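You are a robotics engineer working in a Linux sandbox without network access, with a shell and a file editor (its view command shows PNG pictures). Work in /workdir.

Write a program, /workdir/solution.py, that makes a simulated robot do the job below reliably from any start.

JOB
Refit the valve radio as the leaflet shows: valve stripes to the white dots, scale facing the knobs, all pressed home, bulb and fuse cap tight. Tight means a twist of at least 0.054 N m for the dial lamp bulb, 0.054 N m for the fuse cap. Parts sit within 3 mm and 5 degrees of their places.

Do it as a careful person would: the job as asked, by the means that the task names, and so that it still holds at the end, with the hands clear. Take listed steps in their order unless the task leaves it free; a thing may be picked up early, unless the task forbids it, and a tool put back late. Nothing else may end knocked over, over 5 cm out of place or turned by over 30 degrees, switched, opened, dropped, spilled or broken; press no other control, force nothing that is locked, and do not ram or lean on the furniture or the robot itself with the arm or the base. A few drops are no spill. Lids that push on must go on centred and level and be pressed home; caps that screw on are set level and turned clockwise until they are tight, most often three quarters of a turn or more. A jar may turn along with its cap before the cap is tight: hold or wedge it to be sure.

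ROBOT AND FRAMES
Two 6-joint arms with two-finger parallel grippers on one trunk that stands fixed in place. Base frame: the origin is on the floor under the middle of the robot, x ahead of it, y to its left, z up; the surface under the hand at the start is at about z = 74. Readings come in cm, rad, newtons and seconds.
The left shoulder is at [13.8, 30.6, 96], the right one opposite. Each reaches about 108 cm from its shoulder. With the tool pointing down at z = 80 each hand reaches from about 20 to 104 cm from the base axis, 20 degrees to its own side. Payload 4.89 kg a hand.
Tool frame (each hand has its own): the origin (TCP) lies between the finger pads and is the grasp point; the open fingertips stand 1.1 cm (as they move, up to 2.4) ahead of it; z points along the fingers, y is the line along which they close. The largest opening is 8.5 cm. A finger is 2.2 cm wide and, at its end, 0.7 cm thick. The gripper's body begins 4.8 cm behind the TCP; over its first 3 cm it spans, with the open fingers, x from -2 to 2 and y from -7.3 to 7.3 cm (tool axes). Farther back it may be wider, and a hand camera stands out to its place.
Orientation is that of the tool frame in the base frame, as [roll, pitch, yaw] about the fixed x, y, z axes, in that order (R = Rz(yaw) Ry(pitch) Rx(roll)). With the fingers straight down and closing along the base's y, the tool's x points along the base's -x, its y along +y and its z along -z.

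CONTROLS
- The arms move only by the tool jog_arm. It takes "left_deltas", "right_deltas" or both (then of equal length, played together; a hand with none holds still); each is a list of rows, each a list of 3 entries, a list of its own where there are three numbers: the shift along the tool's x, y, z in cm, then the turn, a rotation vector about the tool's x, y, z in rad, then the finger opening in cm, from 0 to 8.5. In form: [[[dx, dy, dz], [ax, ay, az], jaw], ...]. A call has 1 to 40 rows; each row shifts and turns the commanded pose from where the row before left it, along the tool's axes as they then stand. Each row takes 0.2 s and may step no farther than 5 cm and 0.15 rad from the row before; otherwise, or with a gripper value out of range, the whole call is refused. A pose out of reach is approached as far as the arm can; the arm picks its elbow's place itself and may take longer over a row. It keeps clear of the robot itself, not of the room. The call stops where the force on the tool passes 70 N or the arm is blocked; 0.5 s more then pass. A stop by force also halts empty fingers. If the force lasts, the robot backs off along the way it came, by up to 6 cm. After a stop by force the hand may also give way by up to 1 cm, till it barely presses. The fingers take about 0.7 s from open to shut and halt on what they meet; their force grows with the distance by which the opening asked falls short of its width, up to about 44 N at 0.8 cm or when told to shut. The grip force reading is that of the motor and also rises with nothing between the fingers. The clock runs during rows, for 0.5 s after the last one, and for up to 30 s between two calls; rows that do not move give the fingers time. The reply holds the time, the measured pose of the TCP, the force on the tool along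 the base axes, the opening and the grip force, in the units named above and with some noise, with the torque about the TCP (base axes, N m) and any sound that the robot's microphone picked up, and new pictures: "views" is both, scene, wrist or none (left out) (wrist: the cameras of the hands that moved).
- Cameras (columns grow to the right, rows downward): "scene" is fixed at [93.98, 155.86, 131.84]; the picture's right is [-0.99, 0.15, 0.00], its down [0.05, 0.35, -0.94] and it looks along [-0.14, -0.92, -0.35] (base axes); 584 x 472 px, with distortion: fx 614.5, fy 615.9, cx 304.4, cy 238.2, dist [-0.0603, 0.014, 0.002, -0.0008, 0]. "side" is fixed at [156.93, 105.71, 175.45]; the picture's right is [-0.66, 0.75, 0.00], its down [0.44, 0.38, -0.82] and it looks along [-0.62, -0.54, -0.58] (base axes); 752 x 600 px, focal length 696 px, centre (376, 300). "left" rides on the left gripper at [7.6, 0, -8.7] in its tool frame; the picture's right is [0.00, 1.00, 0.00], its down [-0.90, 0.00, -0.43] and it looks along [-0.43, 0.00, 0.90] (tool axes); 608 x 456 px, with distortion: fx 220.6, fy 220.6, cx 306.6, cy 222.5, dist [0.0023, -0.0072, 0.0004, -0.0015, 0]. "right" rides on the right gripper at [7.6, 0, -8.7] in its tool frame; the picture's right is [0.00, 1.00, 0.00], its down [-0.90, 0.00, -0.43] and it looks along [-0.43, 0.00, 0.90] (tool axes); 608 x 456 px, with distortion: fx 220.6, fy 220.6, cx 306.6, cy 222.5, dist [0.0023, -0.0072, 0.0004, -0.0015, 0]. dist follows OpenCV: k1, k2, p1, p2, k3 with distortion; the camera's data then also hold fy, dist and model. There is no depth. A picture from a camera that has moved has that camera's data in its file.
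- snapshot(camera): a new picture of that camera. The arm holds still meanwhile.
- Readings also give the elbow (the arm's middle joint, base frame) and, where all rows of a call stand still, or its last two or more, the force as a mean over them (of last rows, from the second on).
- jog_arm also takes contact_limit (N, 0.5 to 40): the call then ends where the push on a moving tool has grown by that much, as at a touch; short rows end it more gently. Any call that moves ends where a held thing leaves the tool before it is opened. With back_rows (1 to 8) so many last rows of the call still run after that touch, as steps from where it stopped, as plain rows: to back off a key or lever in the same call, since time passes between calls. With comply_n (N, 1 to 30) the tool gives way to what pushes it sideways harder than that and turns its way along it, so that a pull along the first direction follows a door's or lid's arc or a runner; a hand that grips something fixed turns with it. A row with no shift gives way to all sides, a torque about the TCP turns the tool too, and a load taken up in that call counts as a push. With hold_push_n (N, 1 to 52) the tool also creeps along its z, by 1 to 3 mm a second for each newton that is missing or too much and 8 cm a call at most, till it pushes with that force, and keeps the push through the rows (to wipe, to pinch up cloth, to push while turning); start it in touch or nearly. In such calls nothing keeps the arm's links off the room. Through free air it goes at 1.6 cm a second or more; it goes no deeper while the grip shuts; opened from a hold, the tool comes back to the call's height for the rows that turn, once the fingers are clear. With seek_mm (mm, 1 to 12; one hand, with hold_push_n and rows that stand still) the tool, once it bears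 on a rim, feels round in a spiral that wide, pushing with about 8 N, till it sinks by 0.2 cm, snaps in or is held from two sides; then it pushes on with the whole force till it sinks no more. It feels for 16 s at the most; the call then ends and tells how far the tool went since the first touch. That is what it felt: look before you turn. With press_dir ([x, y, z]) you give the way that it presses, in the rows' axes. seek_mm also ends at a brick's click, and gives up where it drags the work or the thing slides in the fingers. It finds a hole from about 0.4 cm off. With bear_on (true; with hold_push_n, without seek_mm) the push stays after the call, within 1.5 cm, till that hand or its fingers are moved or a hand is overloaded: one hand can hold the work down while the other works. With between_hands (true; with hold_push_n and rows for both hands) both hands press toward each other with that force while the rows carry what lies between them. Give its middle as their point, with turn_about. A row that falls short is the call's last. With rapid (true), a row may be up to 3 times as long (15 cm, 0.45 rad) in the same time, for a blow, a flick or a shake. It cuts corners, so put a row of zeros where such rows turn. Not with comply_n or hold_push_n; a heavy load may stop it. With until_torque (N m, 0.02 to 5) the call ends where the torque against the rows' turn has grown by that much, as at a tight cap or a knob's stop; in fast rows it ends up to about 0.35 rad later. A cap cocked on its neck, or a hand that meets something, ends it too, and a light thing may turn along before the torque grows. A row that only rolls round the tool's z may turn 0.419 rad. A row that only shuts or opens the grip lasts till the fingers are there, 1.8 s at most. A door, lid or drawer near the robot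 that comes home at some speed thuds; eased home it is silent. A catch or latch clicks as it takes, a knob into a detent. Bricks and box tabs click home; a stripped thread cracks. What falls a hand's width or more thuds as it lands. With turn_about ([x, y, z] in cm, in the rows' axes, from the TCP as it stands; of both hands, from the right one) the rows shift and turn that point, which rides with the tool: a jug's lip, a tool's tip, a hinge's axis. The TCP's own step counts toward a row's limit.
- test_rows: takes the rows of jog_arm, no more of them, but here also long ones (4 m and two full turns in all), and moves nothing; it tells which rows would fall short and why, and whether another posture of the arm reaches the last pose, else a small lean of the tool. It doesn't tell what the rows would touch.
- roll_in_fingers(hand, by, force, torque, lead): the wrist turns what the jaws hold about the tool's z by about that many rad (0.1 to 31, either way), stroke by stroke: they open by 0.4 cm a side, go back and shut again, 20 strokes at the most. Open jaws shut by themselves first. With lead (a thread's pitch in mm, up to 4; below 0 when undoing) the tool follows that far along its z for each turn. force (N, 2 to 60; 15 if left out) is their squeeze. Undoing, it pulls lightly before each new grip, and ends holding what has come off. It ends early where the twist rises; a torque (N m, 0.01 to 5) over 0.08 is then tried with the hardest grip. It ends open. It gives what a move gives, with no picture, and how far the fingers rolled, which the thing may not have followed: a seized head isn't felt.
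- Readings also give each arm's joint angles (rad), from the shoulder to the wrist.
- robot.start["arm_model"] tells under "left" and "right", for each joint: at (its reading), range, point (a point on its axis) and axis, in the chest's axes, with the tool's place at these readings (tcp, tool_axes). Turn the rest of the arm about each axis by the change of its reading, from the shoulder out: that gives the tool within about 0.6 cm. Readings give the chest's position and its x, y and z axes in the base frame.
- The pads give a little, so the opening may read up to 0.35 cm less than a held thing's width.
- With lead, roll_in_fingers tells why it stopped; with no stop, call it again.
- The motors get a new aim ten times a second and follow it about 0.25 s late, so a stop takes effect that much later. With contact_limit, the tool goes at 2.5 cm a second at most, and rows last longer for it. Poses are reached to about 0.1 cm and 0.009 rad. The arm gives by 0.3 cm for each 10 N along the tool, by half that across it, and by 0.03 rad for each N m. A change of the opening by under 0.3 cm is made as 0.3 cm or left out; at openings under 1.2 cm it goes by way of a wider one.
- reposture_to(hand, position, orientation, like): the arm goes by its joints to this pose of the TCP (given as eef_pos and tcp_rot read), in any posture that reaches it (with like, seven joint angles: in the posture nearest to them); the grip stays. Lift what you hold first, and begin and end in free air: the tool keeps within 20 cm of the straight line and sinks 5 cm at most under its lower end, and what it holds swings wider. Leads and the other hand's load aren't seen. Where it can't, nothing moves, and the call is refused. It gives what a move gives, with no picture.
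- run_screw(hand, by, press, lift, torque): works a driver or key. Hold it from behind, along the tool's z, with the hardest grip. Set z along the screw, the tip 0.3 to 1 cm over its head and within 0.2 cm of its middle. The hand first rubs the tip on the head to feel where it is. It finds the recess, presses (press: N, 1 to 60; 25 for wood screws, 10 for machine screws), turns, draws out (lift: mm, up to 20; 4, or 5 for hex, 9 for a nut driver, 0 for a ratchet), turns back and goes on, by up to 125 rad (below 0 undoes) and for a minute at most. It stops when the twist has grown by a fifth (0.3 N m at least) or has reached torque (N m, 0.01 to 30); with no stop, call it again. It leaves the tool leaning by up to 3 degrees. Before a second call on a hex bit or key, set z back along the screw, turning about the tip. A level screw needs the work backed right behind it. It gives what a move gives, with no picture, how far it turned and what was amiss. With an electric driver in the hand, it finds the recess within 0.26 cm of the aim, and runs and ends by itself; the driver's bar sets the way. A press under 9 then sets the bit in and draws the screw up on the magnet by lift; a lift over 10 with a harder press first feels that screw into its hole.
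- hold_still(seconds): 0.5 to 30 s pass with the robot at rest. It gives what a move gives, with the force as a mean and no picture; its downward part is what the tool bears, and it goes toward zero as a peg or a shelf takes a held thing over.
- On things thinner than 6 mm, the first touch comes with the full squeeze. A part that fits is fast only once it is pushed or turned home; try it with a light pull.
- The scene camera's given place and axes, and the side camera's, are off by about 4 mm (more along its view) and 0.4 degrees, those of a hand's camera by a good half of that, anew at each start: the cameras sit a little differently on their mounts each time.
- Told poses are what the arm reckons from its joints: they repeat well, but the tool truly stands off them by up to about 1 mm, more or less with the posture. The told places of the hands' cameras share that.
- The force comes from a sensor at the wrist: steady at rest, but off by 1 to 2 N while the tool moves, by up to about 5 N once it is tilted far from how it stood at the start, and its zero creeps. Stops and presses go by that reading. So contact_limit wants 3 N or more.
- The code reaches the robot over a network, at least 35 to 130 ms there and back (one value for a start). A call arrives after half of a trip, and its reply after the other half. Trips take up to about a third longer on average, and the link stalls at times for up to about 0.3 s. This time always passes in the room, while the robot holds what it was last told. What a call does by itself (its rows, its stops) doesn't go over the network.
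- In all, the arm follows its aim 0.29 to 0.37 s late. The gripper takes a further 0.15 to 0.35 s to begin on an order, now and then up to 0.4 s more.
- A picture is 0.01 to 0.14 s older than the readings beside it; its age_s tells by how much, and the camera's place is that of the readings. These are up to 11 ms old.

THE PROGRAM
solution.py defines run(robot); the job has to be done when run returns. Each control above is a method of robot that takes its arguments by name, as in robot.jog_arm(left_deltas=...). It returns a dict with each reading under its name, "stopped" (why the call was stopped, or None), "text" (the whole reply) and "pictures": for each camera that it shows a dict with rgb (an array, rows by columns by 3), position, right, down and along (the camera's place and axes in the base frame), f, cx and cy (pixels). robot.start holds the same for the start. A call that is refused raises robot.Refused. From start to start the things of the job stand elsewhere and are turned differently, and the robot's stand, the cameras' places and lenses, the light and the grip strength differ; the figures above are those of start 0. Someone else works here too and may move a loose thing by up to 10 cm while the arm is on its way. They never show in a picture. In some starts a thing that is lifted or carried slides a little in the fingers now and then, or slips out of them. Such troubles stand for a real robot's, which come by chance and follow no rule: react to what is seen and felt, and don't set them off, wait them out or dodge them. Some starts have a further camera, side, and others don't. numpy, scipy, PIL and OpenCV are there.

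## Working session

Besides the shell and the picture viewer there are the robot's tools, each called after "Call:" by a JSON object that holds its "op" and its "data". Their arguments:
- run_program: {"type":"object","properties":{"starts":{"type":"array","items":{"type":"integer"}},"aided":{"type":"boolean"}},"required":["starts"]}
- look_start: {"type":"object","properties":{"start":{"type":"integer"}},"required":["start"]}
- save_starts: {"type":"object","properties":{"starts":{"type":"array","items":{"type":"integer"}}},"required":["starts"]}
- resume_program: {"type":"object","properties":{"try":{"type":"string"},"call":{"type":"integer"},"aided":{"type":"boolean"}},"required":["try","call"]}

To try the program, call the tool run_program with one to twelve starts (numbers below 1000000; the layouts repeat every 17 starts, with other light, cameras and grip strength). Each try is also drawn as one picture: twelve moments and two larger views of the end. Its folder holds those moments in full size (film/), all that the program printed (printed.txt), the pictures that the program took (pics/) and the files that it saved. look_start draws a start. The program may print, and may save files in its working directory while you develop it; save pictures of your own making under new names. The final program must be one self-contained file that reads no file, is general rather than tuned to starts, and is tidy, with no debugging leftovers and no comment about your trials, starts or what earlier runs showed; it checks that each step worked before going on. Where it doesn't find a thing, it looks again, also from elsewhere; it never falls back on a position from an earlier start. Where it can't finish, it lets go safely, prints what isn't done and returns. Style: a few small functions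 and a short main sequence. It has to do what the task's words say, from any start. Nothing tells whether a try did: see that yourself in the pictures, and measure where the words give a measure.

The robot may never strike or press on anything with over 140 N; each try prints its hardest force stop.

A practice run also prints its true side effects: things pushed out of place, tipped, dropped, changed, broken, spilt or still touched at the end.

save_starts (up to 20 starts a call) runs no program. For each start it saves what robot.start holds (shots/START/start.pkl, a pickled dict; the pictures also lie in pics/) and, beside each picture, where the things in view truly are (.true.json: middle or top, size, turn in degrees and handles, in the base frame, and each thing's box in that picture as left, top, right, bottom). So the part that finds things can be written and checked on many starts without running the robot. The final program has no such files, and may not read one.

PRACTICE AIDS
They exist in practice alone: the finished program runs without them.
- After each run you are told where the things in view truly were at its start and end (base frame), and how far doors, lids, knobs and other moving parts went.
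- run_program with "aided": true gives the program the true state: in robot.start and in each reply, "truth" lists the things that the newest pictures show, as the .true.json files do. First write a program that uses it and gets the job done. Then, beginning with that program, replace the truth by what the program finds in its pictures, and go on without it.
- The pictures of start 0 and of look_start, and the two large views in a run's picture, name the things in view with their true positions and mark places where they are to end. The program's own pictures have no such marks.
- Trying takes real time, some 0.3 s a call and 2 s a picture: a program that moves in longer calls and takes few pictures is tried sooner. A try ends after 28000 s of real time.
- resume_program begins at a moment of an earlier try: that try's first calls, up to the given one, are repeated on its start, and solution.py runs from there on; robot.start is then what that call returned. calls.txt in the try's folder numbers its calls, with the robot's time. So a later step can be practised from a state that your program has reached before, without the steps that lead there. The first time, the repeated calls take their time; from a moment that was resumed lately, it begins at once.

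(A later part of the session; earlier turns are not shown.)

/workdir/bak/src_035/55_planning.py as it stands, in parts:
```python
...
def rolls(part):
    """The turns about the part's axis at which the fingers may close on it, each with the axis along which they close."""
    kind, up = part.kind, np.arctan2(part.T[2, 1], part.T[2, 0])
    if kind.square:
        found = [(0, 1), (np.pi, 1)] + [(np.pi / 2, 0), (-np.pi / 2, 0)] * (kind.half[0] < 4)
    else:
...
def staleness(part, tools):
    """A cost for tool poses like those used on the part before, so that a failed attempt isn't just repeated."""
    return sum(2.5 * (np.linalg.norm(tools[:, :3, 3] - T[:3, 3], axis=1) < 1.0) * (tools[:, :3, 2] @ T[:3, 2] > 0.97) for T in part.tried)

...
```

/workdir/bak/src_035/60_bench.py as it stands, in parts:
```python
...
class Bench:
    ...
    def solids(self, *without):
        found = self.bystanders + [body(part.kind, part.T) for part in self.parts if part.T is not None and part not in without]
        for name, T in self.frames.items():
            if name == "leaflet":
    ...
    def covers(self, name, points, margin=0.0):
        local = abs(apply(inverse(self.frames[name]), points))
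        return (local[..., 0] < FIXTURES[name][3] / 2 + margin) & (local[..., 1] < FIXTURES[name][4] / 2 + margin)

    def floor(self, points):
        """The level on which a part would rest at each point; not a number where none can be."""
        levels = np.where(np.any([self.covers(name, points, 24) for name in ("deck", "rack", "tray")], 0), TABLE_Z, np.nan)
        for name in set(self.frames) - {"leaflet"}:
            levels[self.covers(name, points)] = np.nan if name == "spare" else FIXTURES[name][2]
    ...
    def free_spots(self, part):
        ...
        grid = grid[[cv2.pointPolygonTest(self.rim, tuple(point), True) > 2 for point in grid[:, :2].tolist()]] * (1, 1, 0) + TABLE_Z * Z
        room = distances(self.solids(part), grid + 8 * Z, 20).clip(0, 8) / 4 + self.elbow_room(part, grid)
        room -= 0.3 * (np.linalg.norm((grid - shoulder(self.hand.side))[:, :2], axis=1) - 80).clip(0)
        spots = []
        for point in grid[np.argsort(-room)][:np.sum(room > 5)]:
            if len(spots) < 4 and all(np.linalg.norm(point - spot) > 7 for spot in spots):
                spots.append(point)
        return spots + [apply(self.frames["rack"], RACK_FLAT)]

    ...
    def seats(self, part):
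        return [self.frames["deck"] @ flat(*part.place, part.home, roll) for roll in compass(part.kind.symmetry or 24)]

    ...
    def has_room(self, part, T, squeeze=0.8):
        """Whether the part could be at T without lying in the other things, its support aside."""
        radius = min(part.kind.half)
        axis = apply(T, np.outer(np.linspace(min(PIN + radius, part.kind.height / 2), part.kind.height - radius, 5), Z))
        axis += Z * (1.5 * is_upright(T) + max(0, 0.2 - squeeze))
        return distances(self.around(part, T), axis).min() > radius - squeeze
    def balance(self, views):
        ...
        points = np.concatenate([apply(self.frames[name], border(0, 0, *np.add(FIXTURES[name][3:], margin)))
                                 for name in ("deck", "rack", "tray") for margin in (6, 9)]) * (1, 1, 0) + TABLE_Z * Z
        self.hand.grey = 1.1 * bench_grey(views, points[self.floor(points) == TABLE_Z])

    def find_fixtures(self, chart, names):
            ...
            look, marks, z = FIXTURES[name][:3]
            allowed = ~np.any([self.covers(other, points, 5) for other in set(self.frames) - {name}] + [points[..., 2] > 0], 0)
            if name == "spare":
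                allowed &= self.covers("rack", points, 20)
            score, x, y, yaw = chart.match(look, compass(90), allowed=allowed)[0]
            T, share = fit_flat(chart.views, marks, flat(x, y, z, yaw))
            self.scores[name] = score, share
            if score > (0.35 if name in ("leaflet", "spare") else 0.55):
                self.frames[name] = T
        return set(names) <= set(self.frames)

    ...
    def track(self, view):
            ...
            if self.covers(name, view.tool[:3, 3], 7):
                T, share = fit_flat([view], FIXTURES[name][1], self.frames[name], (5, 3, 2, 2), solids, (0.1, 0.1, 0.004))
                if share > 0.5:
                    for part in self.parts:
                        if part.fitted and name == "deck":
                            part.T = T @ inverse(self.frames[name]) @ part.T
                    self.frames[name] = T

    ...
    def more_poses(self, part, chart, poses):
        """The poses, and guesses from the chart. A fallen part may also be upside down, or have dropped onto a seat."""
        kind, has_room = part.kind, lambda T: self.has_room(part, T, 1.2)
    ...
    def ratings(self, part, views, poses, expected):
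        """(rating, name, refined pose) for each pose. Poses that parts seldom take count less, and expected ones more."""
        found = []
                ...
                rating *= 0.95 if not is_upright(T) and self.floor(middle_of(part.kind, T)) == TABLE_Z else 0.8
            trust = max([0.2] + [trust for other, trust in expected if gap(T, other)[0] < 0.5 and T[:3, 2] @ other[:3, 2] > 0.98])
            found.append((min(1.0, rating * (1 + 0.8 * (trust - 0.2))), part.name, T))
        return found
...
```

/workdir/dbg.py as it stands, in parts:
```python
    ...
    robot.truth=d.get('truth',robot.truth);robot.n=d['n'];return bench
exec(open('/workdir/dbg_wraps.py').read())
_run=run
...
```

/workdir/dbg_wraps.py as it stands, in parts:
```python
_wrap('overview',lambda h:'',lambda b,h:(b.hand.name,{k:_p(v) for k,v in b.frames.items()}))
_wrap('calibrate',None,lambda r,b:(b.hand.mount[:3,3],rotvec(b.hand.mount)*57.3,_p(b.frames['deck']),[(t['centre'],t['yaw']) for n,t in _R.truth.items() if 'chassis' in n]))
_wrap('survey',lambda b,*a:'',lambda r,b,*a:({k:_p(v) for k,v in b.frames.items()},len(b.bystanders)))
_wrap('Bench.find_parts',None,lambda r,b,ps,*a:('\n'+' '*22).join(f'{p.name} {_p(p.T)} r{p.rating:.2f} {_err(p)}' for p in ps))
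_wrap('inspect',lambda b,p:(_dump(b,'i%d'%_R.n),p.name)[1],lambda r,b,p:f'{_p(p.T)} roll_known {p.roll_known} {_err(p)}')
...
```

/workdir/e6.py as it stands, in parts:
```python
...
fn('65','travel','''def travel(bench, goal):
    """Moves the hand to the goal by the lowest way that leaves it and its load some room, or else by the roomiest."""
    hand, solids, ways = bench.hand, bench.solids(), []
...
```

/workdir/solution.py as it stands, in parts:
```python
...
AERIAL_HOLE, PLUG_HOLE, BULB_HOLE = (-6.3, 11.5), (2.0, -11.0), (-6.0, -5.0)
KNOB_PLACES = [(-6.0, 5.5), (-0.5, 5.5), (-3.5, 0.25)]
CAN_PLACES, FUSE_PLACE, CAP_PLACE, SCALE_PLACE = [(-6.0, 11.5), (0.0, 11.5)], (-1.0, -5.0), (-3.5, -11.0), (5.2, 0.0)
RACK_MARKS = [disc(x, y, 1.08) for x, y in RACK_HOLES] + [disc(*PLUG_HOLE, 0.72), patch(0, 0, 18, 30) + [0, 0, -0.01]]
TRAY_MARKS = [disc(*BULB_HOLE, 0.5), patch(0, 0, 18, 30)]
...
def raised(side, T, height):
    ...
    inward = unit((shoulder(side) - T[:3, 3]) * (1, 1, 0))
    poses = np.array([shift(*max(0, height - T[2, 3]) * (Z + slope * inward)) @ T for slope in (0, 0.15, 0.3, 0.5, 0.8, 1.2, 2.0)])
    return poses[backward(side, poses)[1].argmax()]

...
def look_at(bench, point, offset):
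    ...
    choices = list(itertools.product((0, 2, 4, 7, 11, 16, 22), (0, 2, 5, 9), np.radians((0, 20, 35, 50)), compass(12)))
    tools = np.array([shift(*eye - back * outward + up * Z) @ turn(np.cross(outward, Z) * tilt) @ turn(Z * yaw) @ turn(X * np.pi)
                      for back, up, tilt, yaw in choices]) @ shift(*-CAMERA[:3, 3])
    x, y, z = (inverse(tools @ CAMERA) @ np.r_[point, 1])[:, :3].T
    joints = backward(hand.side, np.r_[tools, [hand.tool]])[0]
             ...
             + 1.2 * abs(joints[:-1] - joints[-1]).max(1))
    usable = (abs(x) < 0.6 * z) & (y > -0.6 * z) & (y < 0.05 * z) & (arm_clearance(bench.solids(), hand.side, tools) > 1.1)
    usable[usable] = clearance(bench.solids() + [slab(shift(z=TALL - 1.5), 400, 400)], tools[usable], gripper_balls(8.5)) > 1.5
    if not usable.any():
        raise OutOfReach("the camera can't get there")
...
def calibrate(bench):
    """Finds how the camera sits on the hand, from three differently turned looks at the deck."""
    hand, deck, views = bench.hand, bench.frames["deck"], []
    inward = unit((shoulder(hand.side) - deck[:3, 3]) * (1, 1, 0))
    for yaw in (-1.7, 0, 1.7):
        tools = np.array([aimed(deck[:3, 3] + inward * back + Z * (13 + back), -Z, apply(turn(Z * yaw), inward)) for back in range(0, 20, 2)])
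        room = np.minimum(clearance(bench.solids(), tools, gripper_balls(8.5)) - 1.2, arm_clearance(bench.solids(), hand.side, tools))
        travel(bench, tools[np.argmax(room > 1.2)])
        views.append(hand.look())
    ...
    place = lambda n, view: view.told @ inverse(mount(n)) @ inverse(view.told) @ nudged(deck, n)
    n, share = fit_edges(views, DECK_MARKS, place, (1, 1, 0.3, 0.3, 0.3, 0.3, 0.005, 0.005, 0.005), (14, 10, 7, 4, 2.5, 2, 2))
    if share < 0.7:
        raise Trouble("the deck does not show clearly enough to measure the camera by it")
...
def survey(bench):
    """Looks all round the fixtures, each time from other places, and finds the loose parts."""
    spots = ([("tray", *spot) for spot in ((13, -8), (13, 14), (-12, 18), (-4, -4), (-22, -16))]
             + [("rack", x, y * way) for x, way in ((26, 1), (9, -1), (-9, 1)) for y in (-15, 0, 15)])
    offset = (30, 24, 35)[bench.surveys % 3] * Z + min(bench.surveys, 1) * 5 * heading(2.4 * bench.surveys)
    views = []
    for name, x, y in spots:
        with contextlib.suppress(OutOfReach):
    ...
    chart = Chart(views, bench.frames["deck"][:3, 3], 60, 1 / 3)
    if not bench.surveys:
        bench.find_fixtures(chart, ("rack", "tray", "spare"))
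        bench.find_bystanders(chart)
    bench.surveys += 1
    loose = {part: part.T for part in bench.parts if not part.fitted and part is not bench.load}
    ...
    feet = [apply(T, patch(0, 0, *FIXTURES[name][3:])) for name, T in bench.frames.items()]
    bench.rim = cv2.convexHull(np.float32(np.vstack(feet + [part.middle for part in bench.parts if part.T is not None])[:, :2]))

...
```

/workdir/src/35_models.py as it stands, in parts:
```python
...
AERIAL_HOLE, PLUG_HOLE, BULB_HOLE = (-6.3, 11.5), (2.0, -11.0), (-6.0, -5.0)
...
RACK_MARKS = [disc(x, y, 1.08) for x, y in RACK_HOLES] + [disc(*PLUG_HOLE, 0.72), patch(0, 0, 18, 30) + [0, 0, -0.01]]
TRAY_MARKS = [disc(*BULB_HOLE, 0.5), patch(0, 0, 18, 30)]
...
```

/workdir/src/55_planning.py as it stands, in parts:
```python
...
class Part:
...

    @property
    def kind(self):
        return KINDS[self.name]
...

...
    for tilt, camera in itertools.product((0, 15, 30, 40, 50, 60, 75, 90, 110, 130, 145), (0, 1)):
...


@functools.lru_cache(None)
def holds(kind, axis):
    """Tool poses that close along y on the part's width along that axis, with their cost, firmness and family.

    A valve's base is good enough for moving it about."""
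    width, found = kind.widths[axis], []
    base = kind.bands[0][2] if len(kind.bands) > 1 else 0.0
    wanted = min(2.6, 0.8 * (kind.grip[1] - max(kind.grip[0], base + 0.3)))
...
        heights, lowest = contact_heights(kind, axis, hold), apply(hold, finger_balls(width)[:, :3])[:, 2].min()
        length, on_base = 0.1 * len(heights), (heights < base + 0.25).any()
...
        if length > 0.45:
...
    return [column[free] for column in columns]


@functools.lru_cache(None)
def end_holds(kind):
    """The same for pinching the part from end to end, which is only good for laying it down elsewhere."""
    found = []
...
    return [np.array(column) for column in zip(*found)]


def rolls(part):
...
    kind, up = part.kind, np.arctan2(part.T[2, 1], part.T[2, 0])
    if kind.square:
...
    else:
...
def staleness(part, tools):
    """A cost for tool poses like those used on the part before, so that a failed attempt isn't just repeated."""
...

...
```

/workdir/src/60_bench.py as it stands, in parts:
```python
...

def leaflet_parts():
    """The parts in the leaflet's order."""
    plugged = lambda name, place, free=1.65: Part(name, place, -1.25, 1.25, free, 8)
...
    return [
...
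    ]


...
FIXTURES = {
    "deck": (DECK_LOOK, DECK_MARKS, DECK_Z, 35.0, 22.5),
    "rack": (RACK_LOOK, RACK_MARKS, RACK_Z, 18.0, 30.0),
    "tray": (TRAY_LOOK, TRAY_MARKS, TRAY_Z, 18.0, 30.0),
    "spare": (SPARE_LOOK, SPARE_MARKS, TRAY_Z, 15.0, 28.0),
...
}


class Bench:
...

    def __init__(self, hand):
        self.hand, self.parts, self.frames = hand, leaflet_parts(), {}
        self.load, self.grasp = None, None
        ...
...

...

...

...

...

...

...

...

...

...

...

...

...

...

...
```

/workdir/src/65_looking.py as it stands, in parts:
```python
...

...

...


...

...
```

```bash
cd /workdir && cat > e4.py <<'EOF'
from ed import *
# ---- 55
fn('55','holds','''
def hold_choices(kind, width):
    """Tool poses round the part's axis: (tilt in degrees, the side that the camera is on, pose)."""
    heights = np.linspace(*kind.grip, 11 if len(kind.bands) > 1 else 7)
    aslant = list(itertools.product(heights, (-1.3, -1.0, -0.6, -0.3, 0.0, 0.25, 0.45, 0.7, 1.1, 1.9)))
    straight = [(z, 0) for z in np.arange(*kind.grip, 0.2)]
    for tilt, camera in itertools.product((0, 15, 30, 40, 50, 60, 75, 90, 110, 130, 145), (0, 1)):
        lean = turn(Y * np.radians(tilt)) @ turn(X * np.pi) @ turn(Z * np.pi * camera)
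        for z, depth in aslant if tilt else straight:
            yield tilt, camera, shift(z=z) @ lean @ shift(z=depth - fingertip(width))


@functools.lru_cache(None)
def holds(kind, axis):
    """Tool poses that close along y on the part's width along that axis, with their cost, firmness and family.

    A valve's base is good enough for moving it about."""
    width, found = kind.widths[axis], []
    base = kind.bands[0][2] if len(kind.bands) > 1 else 0.0
    wanted = min(2.6, 0.8 * (kind.grip[1] - max(kind.grip[0], base + 0.3)))
    for tilt, camera, hold in hold_choices(kind, width):
        heights, lowest = contact_heights(kind, axis, hold), apply(hold, finger_balls(width)[:, :3])[:, 2].min()
        length, on_base = 0.1 * len(heights), (heights < base + 0.25).any()
        cost = (3 * max(0, 1 - length / wanted) - 0.1 * length + 0.8 * min(tilt / 57, 1.6) ** 2 + 0.03 * lowest
                + 0.1 * abs(hold[0, 3]) + 1.5 * on_base)
        firm = length > 0.55 * wanted and tilt <= 60 and not on_base
        if length > 0.45:
            found.append((hold, cost, firm, 1000 * tilt + 100 * camera + int(12 * lowest / kind.height + 20)))
    columns, palm = [np.array(column) for column in zip(*found)], hand_balls(width)
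    free = clearance([body(kind, np.eye(4))], columns[0], palm[abs(palm[:, 1]) < 1], table=False) > 0
    return [column[free] for column in columns]
''')
sub('55','''@functools.lru_cache(None)
def hold_choices''','''def hold_choices''')
fn('55','end_holds','''
def end_holds(kind):
    """The same for pinching the part from end to end, which is only good for laying it down elsewhere."""
    found = []
    for camera, side, depth in itertools.product((1, -1), (0, 0.4, -0.4), (0.3, 0.6, 0.9)):
        hold = aimed(Z * kind.height / 2, -X, Y * camera) @ shift(side, 0, depth - fingertip(kind.height))
        found.append((hold, 4 - depth + abs(side), False, camera))
    return [np.array(column) for column in zip(*found)]
''')
sub('55','''    """The turns about the part's axis at which the fingers may close on it, each with the axis along which they close."""''',
'''    """The turns about the part's axis at which the fingers may close on it, each with the axis they close along."""''')
sub('55','''        found = [(0, 1), (np.pi, 1)] + [(np.pi / 2, 0), (-np.pi / 2, 0)] * (kind.half[0] < 4)''',
'''        found = [(0, 1), (np.pi, 1)] + ([(np.pi / 2, 0), (-np.pi / 2, 0)] if kind.half[0] < 4 else [])''')
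sub('55','''    return sum(2.5 * (np.linalg.norm(tools[:, :3, 3] - T[:3, 3], axis=1) < 1.0) * (tools[:, :3, 2] @ T[:3, 2] > 0.97) for T in part.tried)''',
'''    near = lambda T: np.linalg.norm(tools[:, :3, 3] - T[:3, 3], axis=1) < 1.0
    return sum(2.5 * near(T) * (tools[:, :3, 2] @ T[:3, 2] > 0.97) for T in part.tried)''')
sub('55','''    @property
    def may_be_upended''','''    @property
    def may_be_upended''')
# ---- 60
fn('60','leaflet_parts','''
def leaflet_parts():
    """The parts in the leaflet's order."""
    plugged = lambda name, place, free=1.65: Part(name, place, -1.25, 1.25, free, 8)
    socket = lambda name: (VALVE_X[name], VALVE_Y)
    return [
        plugged("aerial", (-15.0, 9.5), 5.6), Part("scale", (3.0, 10.0), 0.0, 4.3, 4.8, 2.2),
        plugged("coil can", PLATES[1]), plugged("coil can", PLATES[2]), plugged("capacitor", PLATES[0]),
        Part("bulb", LAMP_HOLDER, 2.0, 0.8, 0.8, 2.5, pressed=False),
        *(plugged(name, socket(name)) for name in ("detector", "output", "rectifier", "mixer", "amplifier")),
        *(Part("screening can", socket(name), 0.05, 1.0, 6.6, 8) for name in ("mixer", "amplifier")),
        Part("fuse", FUSE_HOLDER, 0.2, 1.8, 2.3, 2.5, pressed=False), plugged("plug", (-7.5, -8.0)),
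        Part("fuse cap", FUSE_HOLDER, 1.9, 1.5, 2.0, 2.5, pressed=False),
        *(Part("knob", shaft, 0.4, 1.35, 1.7, 10) for shaft in SHAFTS),
    ]
''')
s=open('src/60_bench.py').read();a,b=s.index('FIXTURES = '),s.index('    def solids')
open('src/60_bench.py','w').write(s[:a]+'''# Look, marks, level, width and depth. The spare tray belongs to another job.
FIXTURES = {
    "deck": (DECK_LOOK, DECK_MARKS, DECK_Z, 35.0, 22.5),
    "rack": (RACK_LOOK, RACK_MARKS, RACK_Z, 18.0, 30.0),
    "tray": (TRAY_LOOK, TRAY_MARKS, TRAY_Z, 18.0, 30.0),
    "spare": (SPARE_LOOK, SPARE_MARKS, TRAY_Z, 15.0, 28.0),
    "leaflet": (LEAFLET_LOOK, LEAFLET_MARKS, TABLE_Z, 42.0, 0.1),
}


class Bench:
    """The poses of the fixtures, of the parts and of what the hand carries."""

    def __init__(self, hand):
        self.hand, self.parts, self.frames = hand, leaflet_parts(), {}
        self.load, self.grasp = None, None
        self.bystanders = []  # solids for what stands on the spare tray
        self.mirages = []  # (name, pose) of finds that were not borne out
        self.rim = None  # the outline of all that the table was seen to bear
        self.surveys = 0

'''+s[b:])
sub('60','''        found = self.bystanders + [body(part.kind, part.T) for part in self.parts if part.T is not None and part not in without]
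''','''        parts = [part for part in self.parts if part.T is not None and part not in without]
        found = self.bystanders + [body(part.kind, part.T) for part in parts]
''')
fn('60','.is_holding','''
    def is_holding(self):
        if self.load is None or "left the tool" in self.hand.stopped:
            return False
        return self.hand.opening > max(self.grasp.width - 0.35, self.grasp.width / 2)
''')
sub('60','''        local = abs(apply(inverse(self.frames[name]), points))
        return (local[..., 0] < FIXTURES[name][3] / 2 + margin) & (local[..., 1] < FIXTURES[name][4] / 2 + margin)''',
'''        local, (width, depth) = abs(apply(inverse(self.frames[name]), points)), FIXTURES[name][3:]
        return (local[..., 0] < width / 2 + margin) & (local[..., 1] < depth / 2 + margin)''')
sub('60','''        levels = np.where(np.any([self.covers(name, points, 24) for name in ("deck", "rack", "tray")], 0), TABLE_Z, np.nan)
''','''        near = np.any([self.covers(name, points, 24) for name in ("deck", "rack", "tray")], 0)
        levels = np.where(near, TABLE_Z, np.nan)
''')
sub('60','''        grid = apply(self.frames["deck"], area(0, 0, 80, 80, 1.5))
        grid = grid[[cv2.pointPolygonTest(self.rim, tuple(point), True) > 2 for point in grid[:, :2].tolist()]] * (1, 1, 0) + TABLE_Z * Z
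        room = distances(self.solids(part), grid + 8 * Z, 20).clip(0, 8) / 4 + self.elbow_room(part, grid)
''','''        grid = apply(self.frames["deck"], area(0, 0, 80, 80, 1.5)) * (1, 1, 0) + TABLE_Z * Z
        grid = grid[[cv2.pointPolygonTest(self.rim, tuple(point), True) > 2 for point in grid[:, :2].tolist()]]
        overhead = distances(self.solids(part), grid + 8 * Z, 20).clip(0, 8)
        room = overhead / 4 + distances(self.solids(part), grid + 1.5 * Z, table=False)
''')
fn('60','.elbow_room','')
sub('60','''        spots = []
        for point in grid[np.argsort(-room)][:np.sum(room > 5)]:
            if len(spots) < 4 and all(np.linalg.norm(point - spot) > 7 for spot in spots):
                spots.append(point)
        return spots + [''','''        chosen = []
        for point in grid[np.argsort(-room)][:np.sum(room > 5)]:
            if len(chosen) < 4 and all(np.linalg.norm(point - other) > 7 for other in chosen):
                chosen.append(point)
        return chosen + [''')
fn('60','.stands','''
    def stands(self, part):
        """The poses in which the rack or the tray holds such a part."""
        if part.kind.pins:
            holes = {"aerial": [AERIAL_HOLE], "plug": RACK_HOLES + [PLUG_HOLE]}.get(part.name, RACK_HOLES)
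            return [self.frames["rack"] @ shift(*hole, -PIN) for hole in holes]
        return [self.frames["tray"] @ T for T in TRAY_STANDS[part.name]]
''')
sub('35','''RACK_MARKS = ''','''TRAY_STANDS = {"knob": [shift(*place) for place in KNOB_PLACES], "fuse cap": [shift(*CAP_PLACE)],
               "screening can": [shift(-6.0, 11.5), shift(0.0, 11.5)], "fuse": [shift(-1.0, -5.0, -1.4)],
               "bulb": [shift(*BULB_HOLE, -0.9)], "scale": [flat(5.2, 0.0, 0.0, -np.pi / 2)]}
RACK_MARKS = ''')
sub('35','''KNOB_PLACES = [(-6.0, 5.5), (-0.5, 5.5), (-3.5, 0.25)]
CAN_PLACES, FUSE_PLACE, CAP_PLACE, SCALE_PLACE = [(-6.0, 11.5), (0.0, 11.5)], (-1.0, -5.0), (-3.5, -11.0), (5.2, 0.0)
''','''KNOB_PLACES, CAP_PLACE = [(-6.0, 5.5), (-0.5, 5.5), (-3.5, 0.25)], (-3.5, -11.0)
''')
sub('60','''        return [self.frames["deck"] @ flat(*part.place, part.home, roll) for roll in compass(part.kind.symmetry or 24)]''',
'''        return [self.frames["deck"] @ flat(*part.place, part.home, yaw) for yaw in compass(part.kind.symmetry or 24)]''')
sub('60','''        radius = min(part.kind.half)
        axis = apply(T, np.outer(np.linspace(min(PIN + radius, part.kind.height / 2), part.kind.height - radius, 5), Z))
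''','''        radius, height = min(part.kind.half), part.kind.height
        axis = apply(T, np.outer(np.linspace(min(PIN + radius, height / 2), height - radius, 5), Z))
''')
sub('60','''                                 for name in ("deck", "rack", "tray") for margin in (6, 9)]) * (1, 1, 0) + TABLE_Z * Z
''','''                                 for name in ("deck", "rack", "tray") for margin in (6, 9)])
        points[:, 2] = TABLE_Z
''')
sub('60','''            allowed = ~np.any([self.covers(other, points, 5) for other in set(self.frames) - {name}] + [points[..., 2] > 0], 0)
            if name == "spare":
                allowed &= self.covers("rack", points, 20)
''','''            allowed = self.covers("rack", points, 20) if name == "spare" else np.full(points.shape[:2], True)
            for other in set(self.frames) - {name}:
                allowed &= ~self.covers(other, points, 5)
''')
sub('60','''            T, share = fit_flat(chart.views, marks, flat(x, y, z, yaw))
            self.scores[name] = score, share
            if score > (0.35 if name in ("leaflet", "spare") else 0.55):
                self.frames[name] = T
''','''            if score > (0.35 if name in ("leaflet", "spare") else 0.55):
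                self.frames[name] = fit_flat(chart.views, marks, flat(x, y, z, yaw))[0]
''')
fn('60','.find_bystanders','''
    def find_bystanders(self, chart):
        """Whatever stands on the spare tray."""
        points = plane_points(np.eye(4), chart.xs, chart.ys)
        taken = (chart.odds(TRAY_Z + 1, "wood") < 0.4) & self.covers("spare", points, -2.0)
        for contour in cv2.findContours(taken.astype(np.uint8), cv2.RETR_EXTERNAL, cv2.CHAIN_APPROX_NONE)[0]:
            if len(contour) > 8:
                middle, size, angle = cv2.minAreaRect(np.float32(points[contour[:, 0, 1], contour[:, 0, 0], :2]))
                T, (x, y) = flat(*middle, TRAY_Z, np.radians(angle)), np.array(size) / 2 + 0.3
                self.bystanders.append(block(T, (-x, x), (-y, y), (0, 6), 0.7 * min(x, y)))
''')
sub('65','''        bench.find_fixtures(chart, ("rack", "tray", "spare"))
        bench.find_bystanders(chart)
''','''        if bench.find_fixtures(chart, ("rack", "tray", "spare")):
            bench.find_bystanders(chart)
''')
sub('65','''    if not bench.surveys:
        if bench.find_fixtures(chart, ("rack", "tray", "spare")):
            bench.find_bystanders(chart)
''','''    if not bench.surveys and bench.find_fixtures(chart, ("rack", "tray", "spare")):
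        bench.find_bystanders(chart)
''')
sub('60','''                T, share = fit_flat([view], FIXTURES[name][1], self.frames[name], (5, 3, 2, 2), solids, (0.1, 0.1, 0.004))
                if share > 0.5:
                    for part in self.parts:
                        if part.fitted and name == "deck":
                            part.T = T @ inverse(self.frames[name]) @ part.T
''','''                marks, before = FIXTURES[name][1], self.frames[name]
                T, share = fit_flat([view], marks, before, (5, 3, 2, 2), solids, (0.1, 0.1, 0.004))
                if share > 0.5:
                    for part in self.parts:
                        if part.fitted and name == "deck":
                            part.T = T @ inverse(before) @ part.T
''')
fn('60','.find_parts','''
    def find_parts(self, parts, chart, least):
        """Looks for the parts where they are expected, and for the rest all over the chart."""
        before = {part: part.T for part in parts}
        for part in parts:
            part.T = None
        for guessing, limit in ((False, 0.45), (True, least)):
            missing = {part.name: part for part in sorted(parts, key=lambda part: part.fallen) if part.T is None}
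            found = []
            for name, part in missing.items():
                expected = [(T, twin.rating) for twin, T in before.items() if twin.name == name and chart.holds(T)]
                poses = [T for T in self.stands(part) if chart.holds(T)] + [T for T, _ in expected]
                if guessing:
                    found += self.ratings(part, chart.views, self.more_poses(part, chart, poses), expected)
                elif not part.fallen:
                    found += self.ratings(part, chart.views, poses, expected)
            self.share_out(parts, [find for find in found if find[0] > limit])
        for part, T in before.items():
            part.roll_known &= T is not None and part.T is not None and is_upright(T) and gap(T, part.T)[0] < 0.5
            if part.roll_known and not part.kind.square:
                part.T = part.T @ turn(Z * yaw_of(inverse(part.T) @ T))

    def share_out(self, parts, found):
        """Gives the finds to the parts that have no pose yet, the surest first."""
        for rating, name, T in sorted(found, key=lambda find: -find[0] * 0.7 ** self.doubts(*find[1:])):
            part = next((part for part in parts if part.name == name and part.T is None), None)
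            if part and self.has_room(part, T):
                part.T, part.rating = T, rating
''')
sub('60','''"""The poses, and guesses from the chart. A fallen part may also be upside down, or have dropped onto a seat."""''',
'''"""The poses, and guesses from the chart. A fallen part may also be upside down, or on a seat."""''')
sub('60','''"""(rating, name, refined pose) for each pose. Poses that parts seldom take count less, and expected ones more."""''',
'''"""(rating, name, refined pose) for each pose. Unusual poses count less, and expected ones more."""''')
sub('60','''            trust = max([0.2] + [trust for other, trust in expected if gap(T, other)[0] < 0.5 and T[:3, 2] @ other[:3, 2] > 0.98])
''','''            trust = max([0.2] + [trust for other, trust in expected
                                 if gap(T, other)[0] < 0.5 and T[:3, 2] @ other[:3, 2] > 0.98])
''')
# ---- 65
sub('65','''    poses = np.array([shift(*max(0, height - T[2, 3]) * (Z + slope * inward)) @ T for slope in (0, 0.15, 0.3, 0.5, 0.8, 1.2, 2.0)])
''','''    rise = max(0, height - T[2, 3])
    poses = np.array([shift(*rise * (Z + slope * inward)) @ T for slope in (0, 0.15, 0.3, 0.5, 0.8, 1.2, 2.0)])
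''')
sub('65','''"""Moves the hand to the goal by the lowest way that leaves it and its load some room, or else by the roomiest."""''',
'''"""Moves the hand to the goal by the lowest way that leaves it and its load some room, or by the roomiest."""''')
sub('65','''    tools = np.array([shift(*eye - back * outward + up * Z) @ turn(np.cross(outward, Z) * tilt) @ turn(Z * yaw) @ turn(X * np.pi)
                      for back, up, tilt, yaw in choices]) @ shift(*-CAMERA[:3, 3])
''','''    tools = np.array([shift(*eye - back * outward + up * Z) @ turn(np.cross(outward, Z) * tilt) @ turn(Z * yaw)
                      for back, up, tilt, yaw in choices]) @ turn(X * np.pi) @ shift(*-CAMERA[:3, 3])
''')
sub('65','''    usable = (abs(x) < 0.6 * z) & (y > -0.6 * z) & (y < 0.05 * z) & (arm_clearance(bench.solids(), hand.side, tools) > 1.1)
    usable[usable] = clearance(bench.solids() + [slab(shift(z=TALL - 1.5), 400, 400)], tools[usable], gripper_balls(8.5)) > 1.5
''','''    in_picture = (abs(x) < 0.6 * z) & (y > -0.6 * z) & (y < 0.05 * z)
    usable = in_picture & (arm_clearance(bench.solids(), hand.side, tools) > 1.1)
    anything_loose = slab(shift(z=TALL - 1.5), 400, 400)
    usable[usable] = clearance(bench.solids() + [anything_loose], tools[usable], gripper_balls(8.5)) > 1.5
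''')
fn('65','overview','''
def find_radio(bench, hands):
    """Looks down with both hands till the deck, the rack and the tray are found; gives the pictures."""
    views = []
    for places in (((48, 32), (78, 36)), ((60, 60), (70, 15))):
        for hand in sorted(hands, key=lambda hand: abs(hand.tool[1, 3])):
            views += [look_down(hand, x, y * hand.side) for x, y in places]
            table = area(70, 30 * hand.side, 50, 60, 1.0) + TABLE_Z * Z
            hand.grey = 0.93 * bench_grey([view for view in views if view.hand is hand], table)
        if bench.find_fixtures(Chart(views, (70, 0), 85, 0.5), ("deck", "rack", "tray")):
            return views
    raise Trouble("the radio and its trays are not all in sight")


def overview(hands):
    """Finds the fixtures, and gives the bench with the arm that is nearer to the rack. The other arm is put aside."""
    bench = Bench(hands[0])
    views = find_radio(bench, hands)
    rack, middle = bench.frames["rack"][:3, 3], bench.frames["deck"][:3, 3]
    bench.hand, idle = sorted(hands, key=lambda hand: np.linalg.norm(rack - shoulder(hand.side)))
    idle.play(swing(idle.side, idle.tool, aimed((28, 48 * idle.side, 115), -Z, -X)))
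    views = [view for view in views if view.hand is bench.hand]
    for angles in ((0.9, -0.9), (1.8, -1.8)):
        views += [look_down(bench.hand, *middle[:2], heading(angle)) for angle in angles]
        bench.balance(views)
        if bench.find_fixtures(Chart(views, middle, 60, 0.5), ("leaflet",)):
            return bench
    raise Trouble("the leaflet is not in sight")
''')
sub('65','''    hand, deck, views = bench.hand, bench.frames["deck"], []
''','''    hand, deck, solids, views = bench.hand, bench.frames["deck"], bench.solids(), []
''')
sub('65','''        tools = np.array([aimed(deck[:3, 3] + inward * back + Z * (13 + back), -Z, apply(turn(Z * yaw), inward)) for back in range(0, 20, 2)])
        room = np.minimum(clearance(bench.solids(), tools, gripper_balls(8.5)) - 1.2, arm_clearance(bench.solids(), hand.side, tools))
''','''        tools = np.array([aimed(deck[:3, 3] + inward * back + Z * (13 + back), -Z, apply(turn(Z * yaw), inward))
                          for back in range(0, 20, 2)])
        room = np.minimum(clearance(solids, tools, gripper_balls(8.5)) - 1.2, arm_clearance(solids, hand.side, tools))
''')
sub('65','''    n, share = fit_edges(views, DECK_MARKS, place, (1, 1, 0.3, 0.3, 0.3, 0.3, 0.005, 0.005, 0.005), (14, 10, 7, 4, 2.5, 2, 2))
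''','''    slack = (1, 1, 0.3) + (0.3,) * 3 + (0.005,) * 3
    n, share = fit_edges(views, DECK_MARKS, place, slack, (14, 10, 7, 4, 2.5, 2, 2))
''')
sub('65','''    spots = ([("tray", *spot) for spot in ((13, -8), (13, 14), (-12, 18), (-4, -4), (-22, -16))]
             + [("rack",''','''    aims = ([("tray", x, y) for x, y in ((13, -8), (13, 14), (-12, 18), (-4, -4), (-22, -16))]
            + [("rack",''')
sub('65','for name, x, y in spots:','for name, x, y in aims:')
sub('65','''    bench.rim = cv2.convexHull(np.float32(np.vstack(feet + [part.middle for part in bench.parts if part.T is not None])[:, :2]))''',
'''    feet += [part.middle for part in bench.parts if part.T is not None]
    bench.rim = cv2.convexHull(np.float32(np.vstack(feet)[:, :2]))''')
fn('65','inspect','''
def locate(bench, part):
    """Looks at the part from close by, and all round for it if it isn't there; gives the close pictures."""
    for _ in range(4):
        if part.T is None:
            survey(bench)
            continue
        expected, middle = part.T, part.middle
        across = np.cross(Z, unit((middle - shoulder(bench.hand.side)) * (1, 1, 0)))
        views = [look_at(bench, middle, 20 * Z + side * across) for side in (-5.5, 5.5)]
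        bench.track(views[1])
        least = max(0.3, 0.42 - 0.04 * bench.doubts(part.name, expected))
        bench.find_parts([part], Chart(views, middle, 16, 0.25), least)
        if part.T is not None and np.linalg.norm(part.middle - middle) < 2.5:
            return views
        bench.mirages.append((part.name, expected))
    raise Trouble("it does not show clearly")


def inspect(bench, part):
    """Finds the part's pose with its roll, and the poses of its neighbours; gives the pictures."""
    views = locate(bench, part)
    for other in bench.loose_parts(part):
        if np.linalg.norm(other.middle - part.middle) < 11:
            T, rating = best_fit(views, other.kind, other.T, bench.solids(other))
            other.T = T if rating > 0.45 and not is_upright(T) else other.T
    if part.kind.square or not part.kind.symmetry:
        part.roll_known = True
    elif is_upright(part.T) and part.kind.symmetry == 1:
        find_stripe(bench, part, views)
    elif not is_upright(part.T):
        roll = pin_roll(views, part.kind, part.T) if part.kind.symmetry == 2 else None
        part.T, part.roll_known = part.T @ turn(Z * (roll or 0)), roll is not None
    return views
''')
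sub('60','''    def is_holding(self):''','''    def loose_parts(self, *without):
        return [part for part in self.parts if part.T is not None and not part.fitted and part not in without]

    def is_holding(self):''')
sub('dbg_wraps.py',"_wrap('Bench.find_fixtures',None,lambda r,b,*a:{k:np.round(v,2).tolist() for k,v in b.scores.items()})\n","")
EOF
python e4.py && grep -n '.\{121,\}' src/[1-6]*.py; sed -n 62,75p src/55_planning.py
```

```text
src/40_fitting.py:138:            scores.append(sum(cv2.filter2D(maps[key], -1, kernels[key], borderType=cv2.BORDER_CONSTANT) for key in maps))
        for z, depth in aslant if tilt else straight:
            yield tilt, camera, shift(z=z) @ lean @ shift(z=depth - fingertip(width))


@functools.lru_cache(None)
def holds(kind, axis):
    """Tool poses that close along y on the part's width along that axis, with their cost, firmness and family.

    A valve's base is good enough for moving it about."""
    width, found = kind.widths[axis], []
    base = kind.bands[0][2] if len(kind.bands) > 1 else 0.0
    wanted = min(2.6, 0.8 * (kind.grip[1] - max(kind.grip[0], base + 0.3)))
    for tilt, camera, hold in hold_choices(kind, width):
        heights, lowest = contact_heights(kind, axis, hold), apply(hold, finger_balls(width)[:, :3])[:, 2].min()
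```

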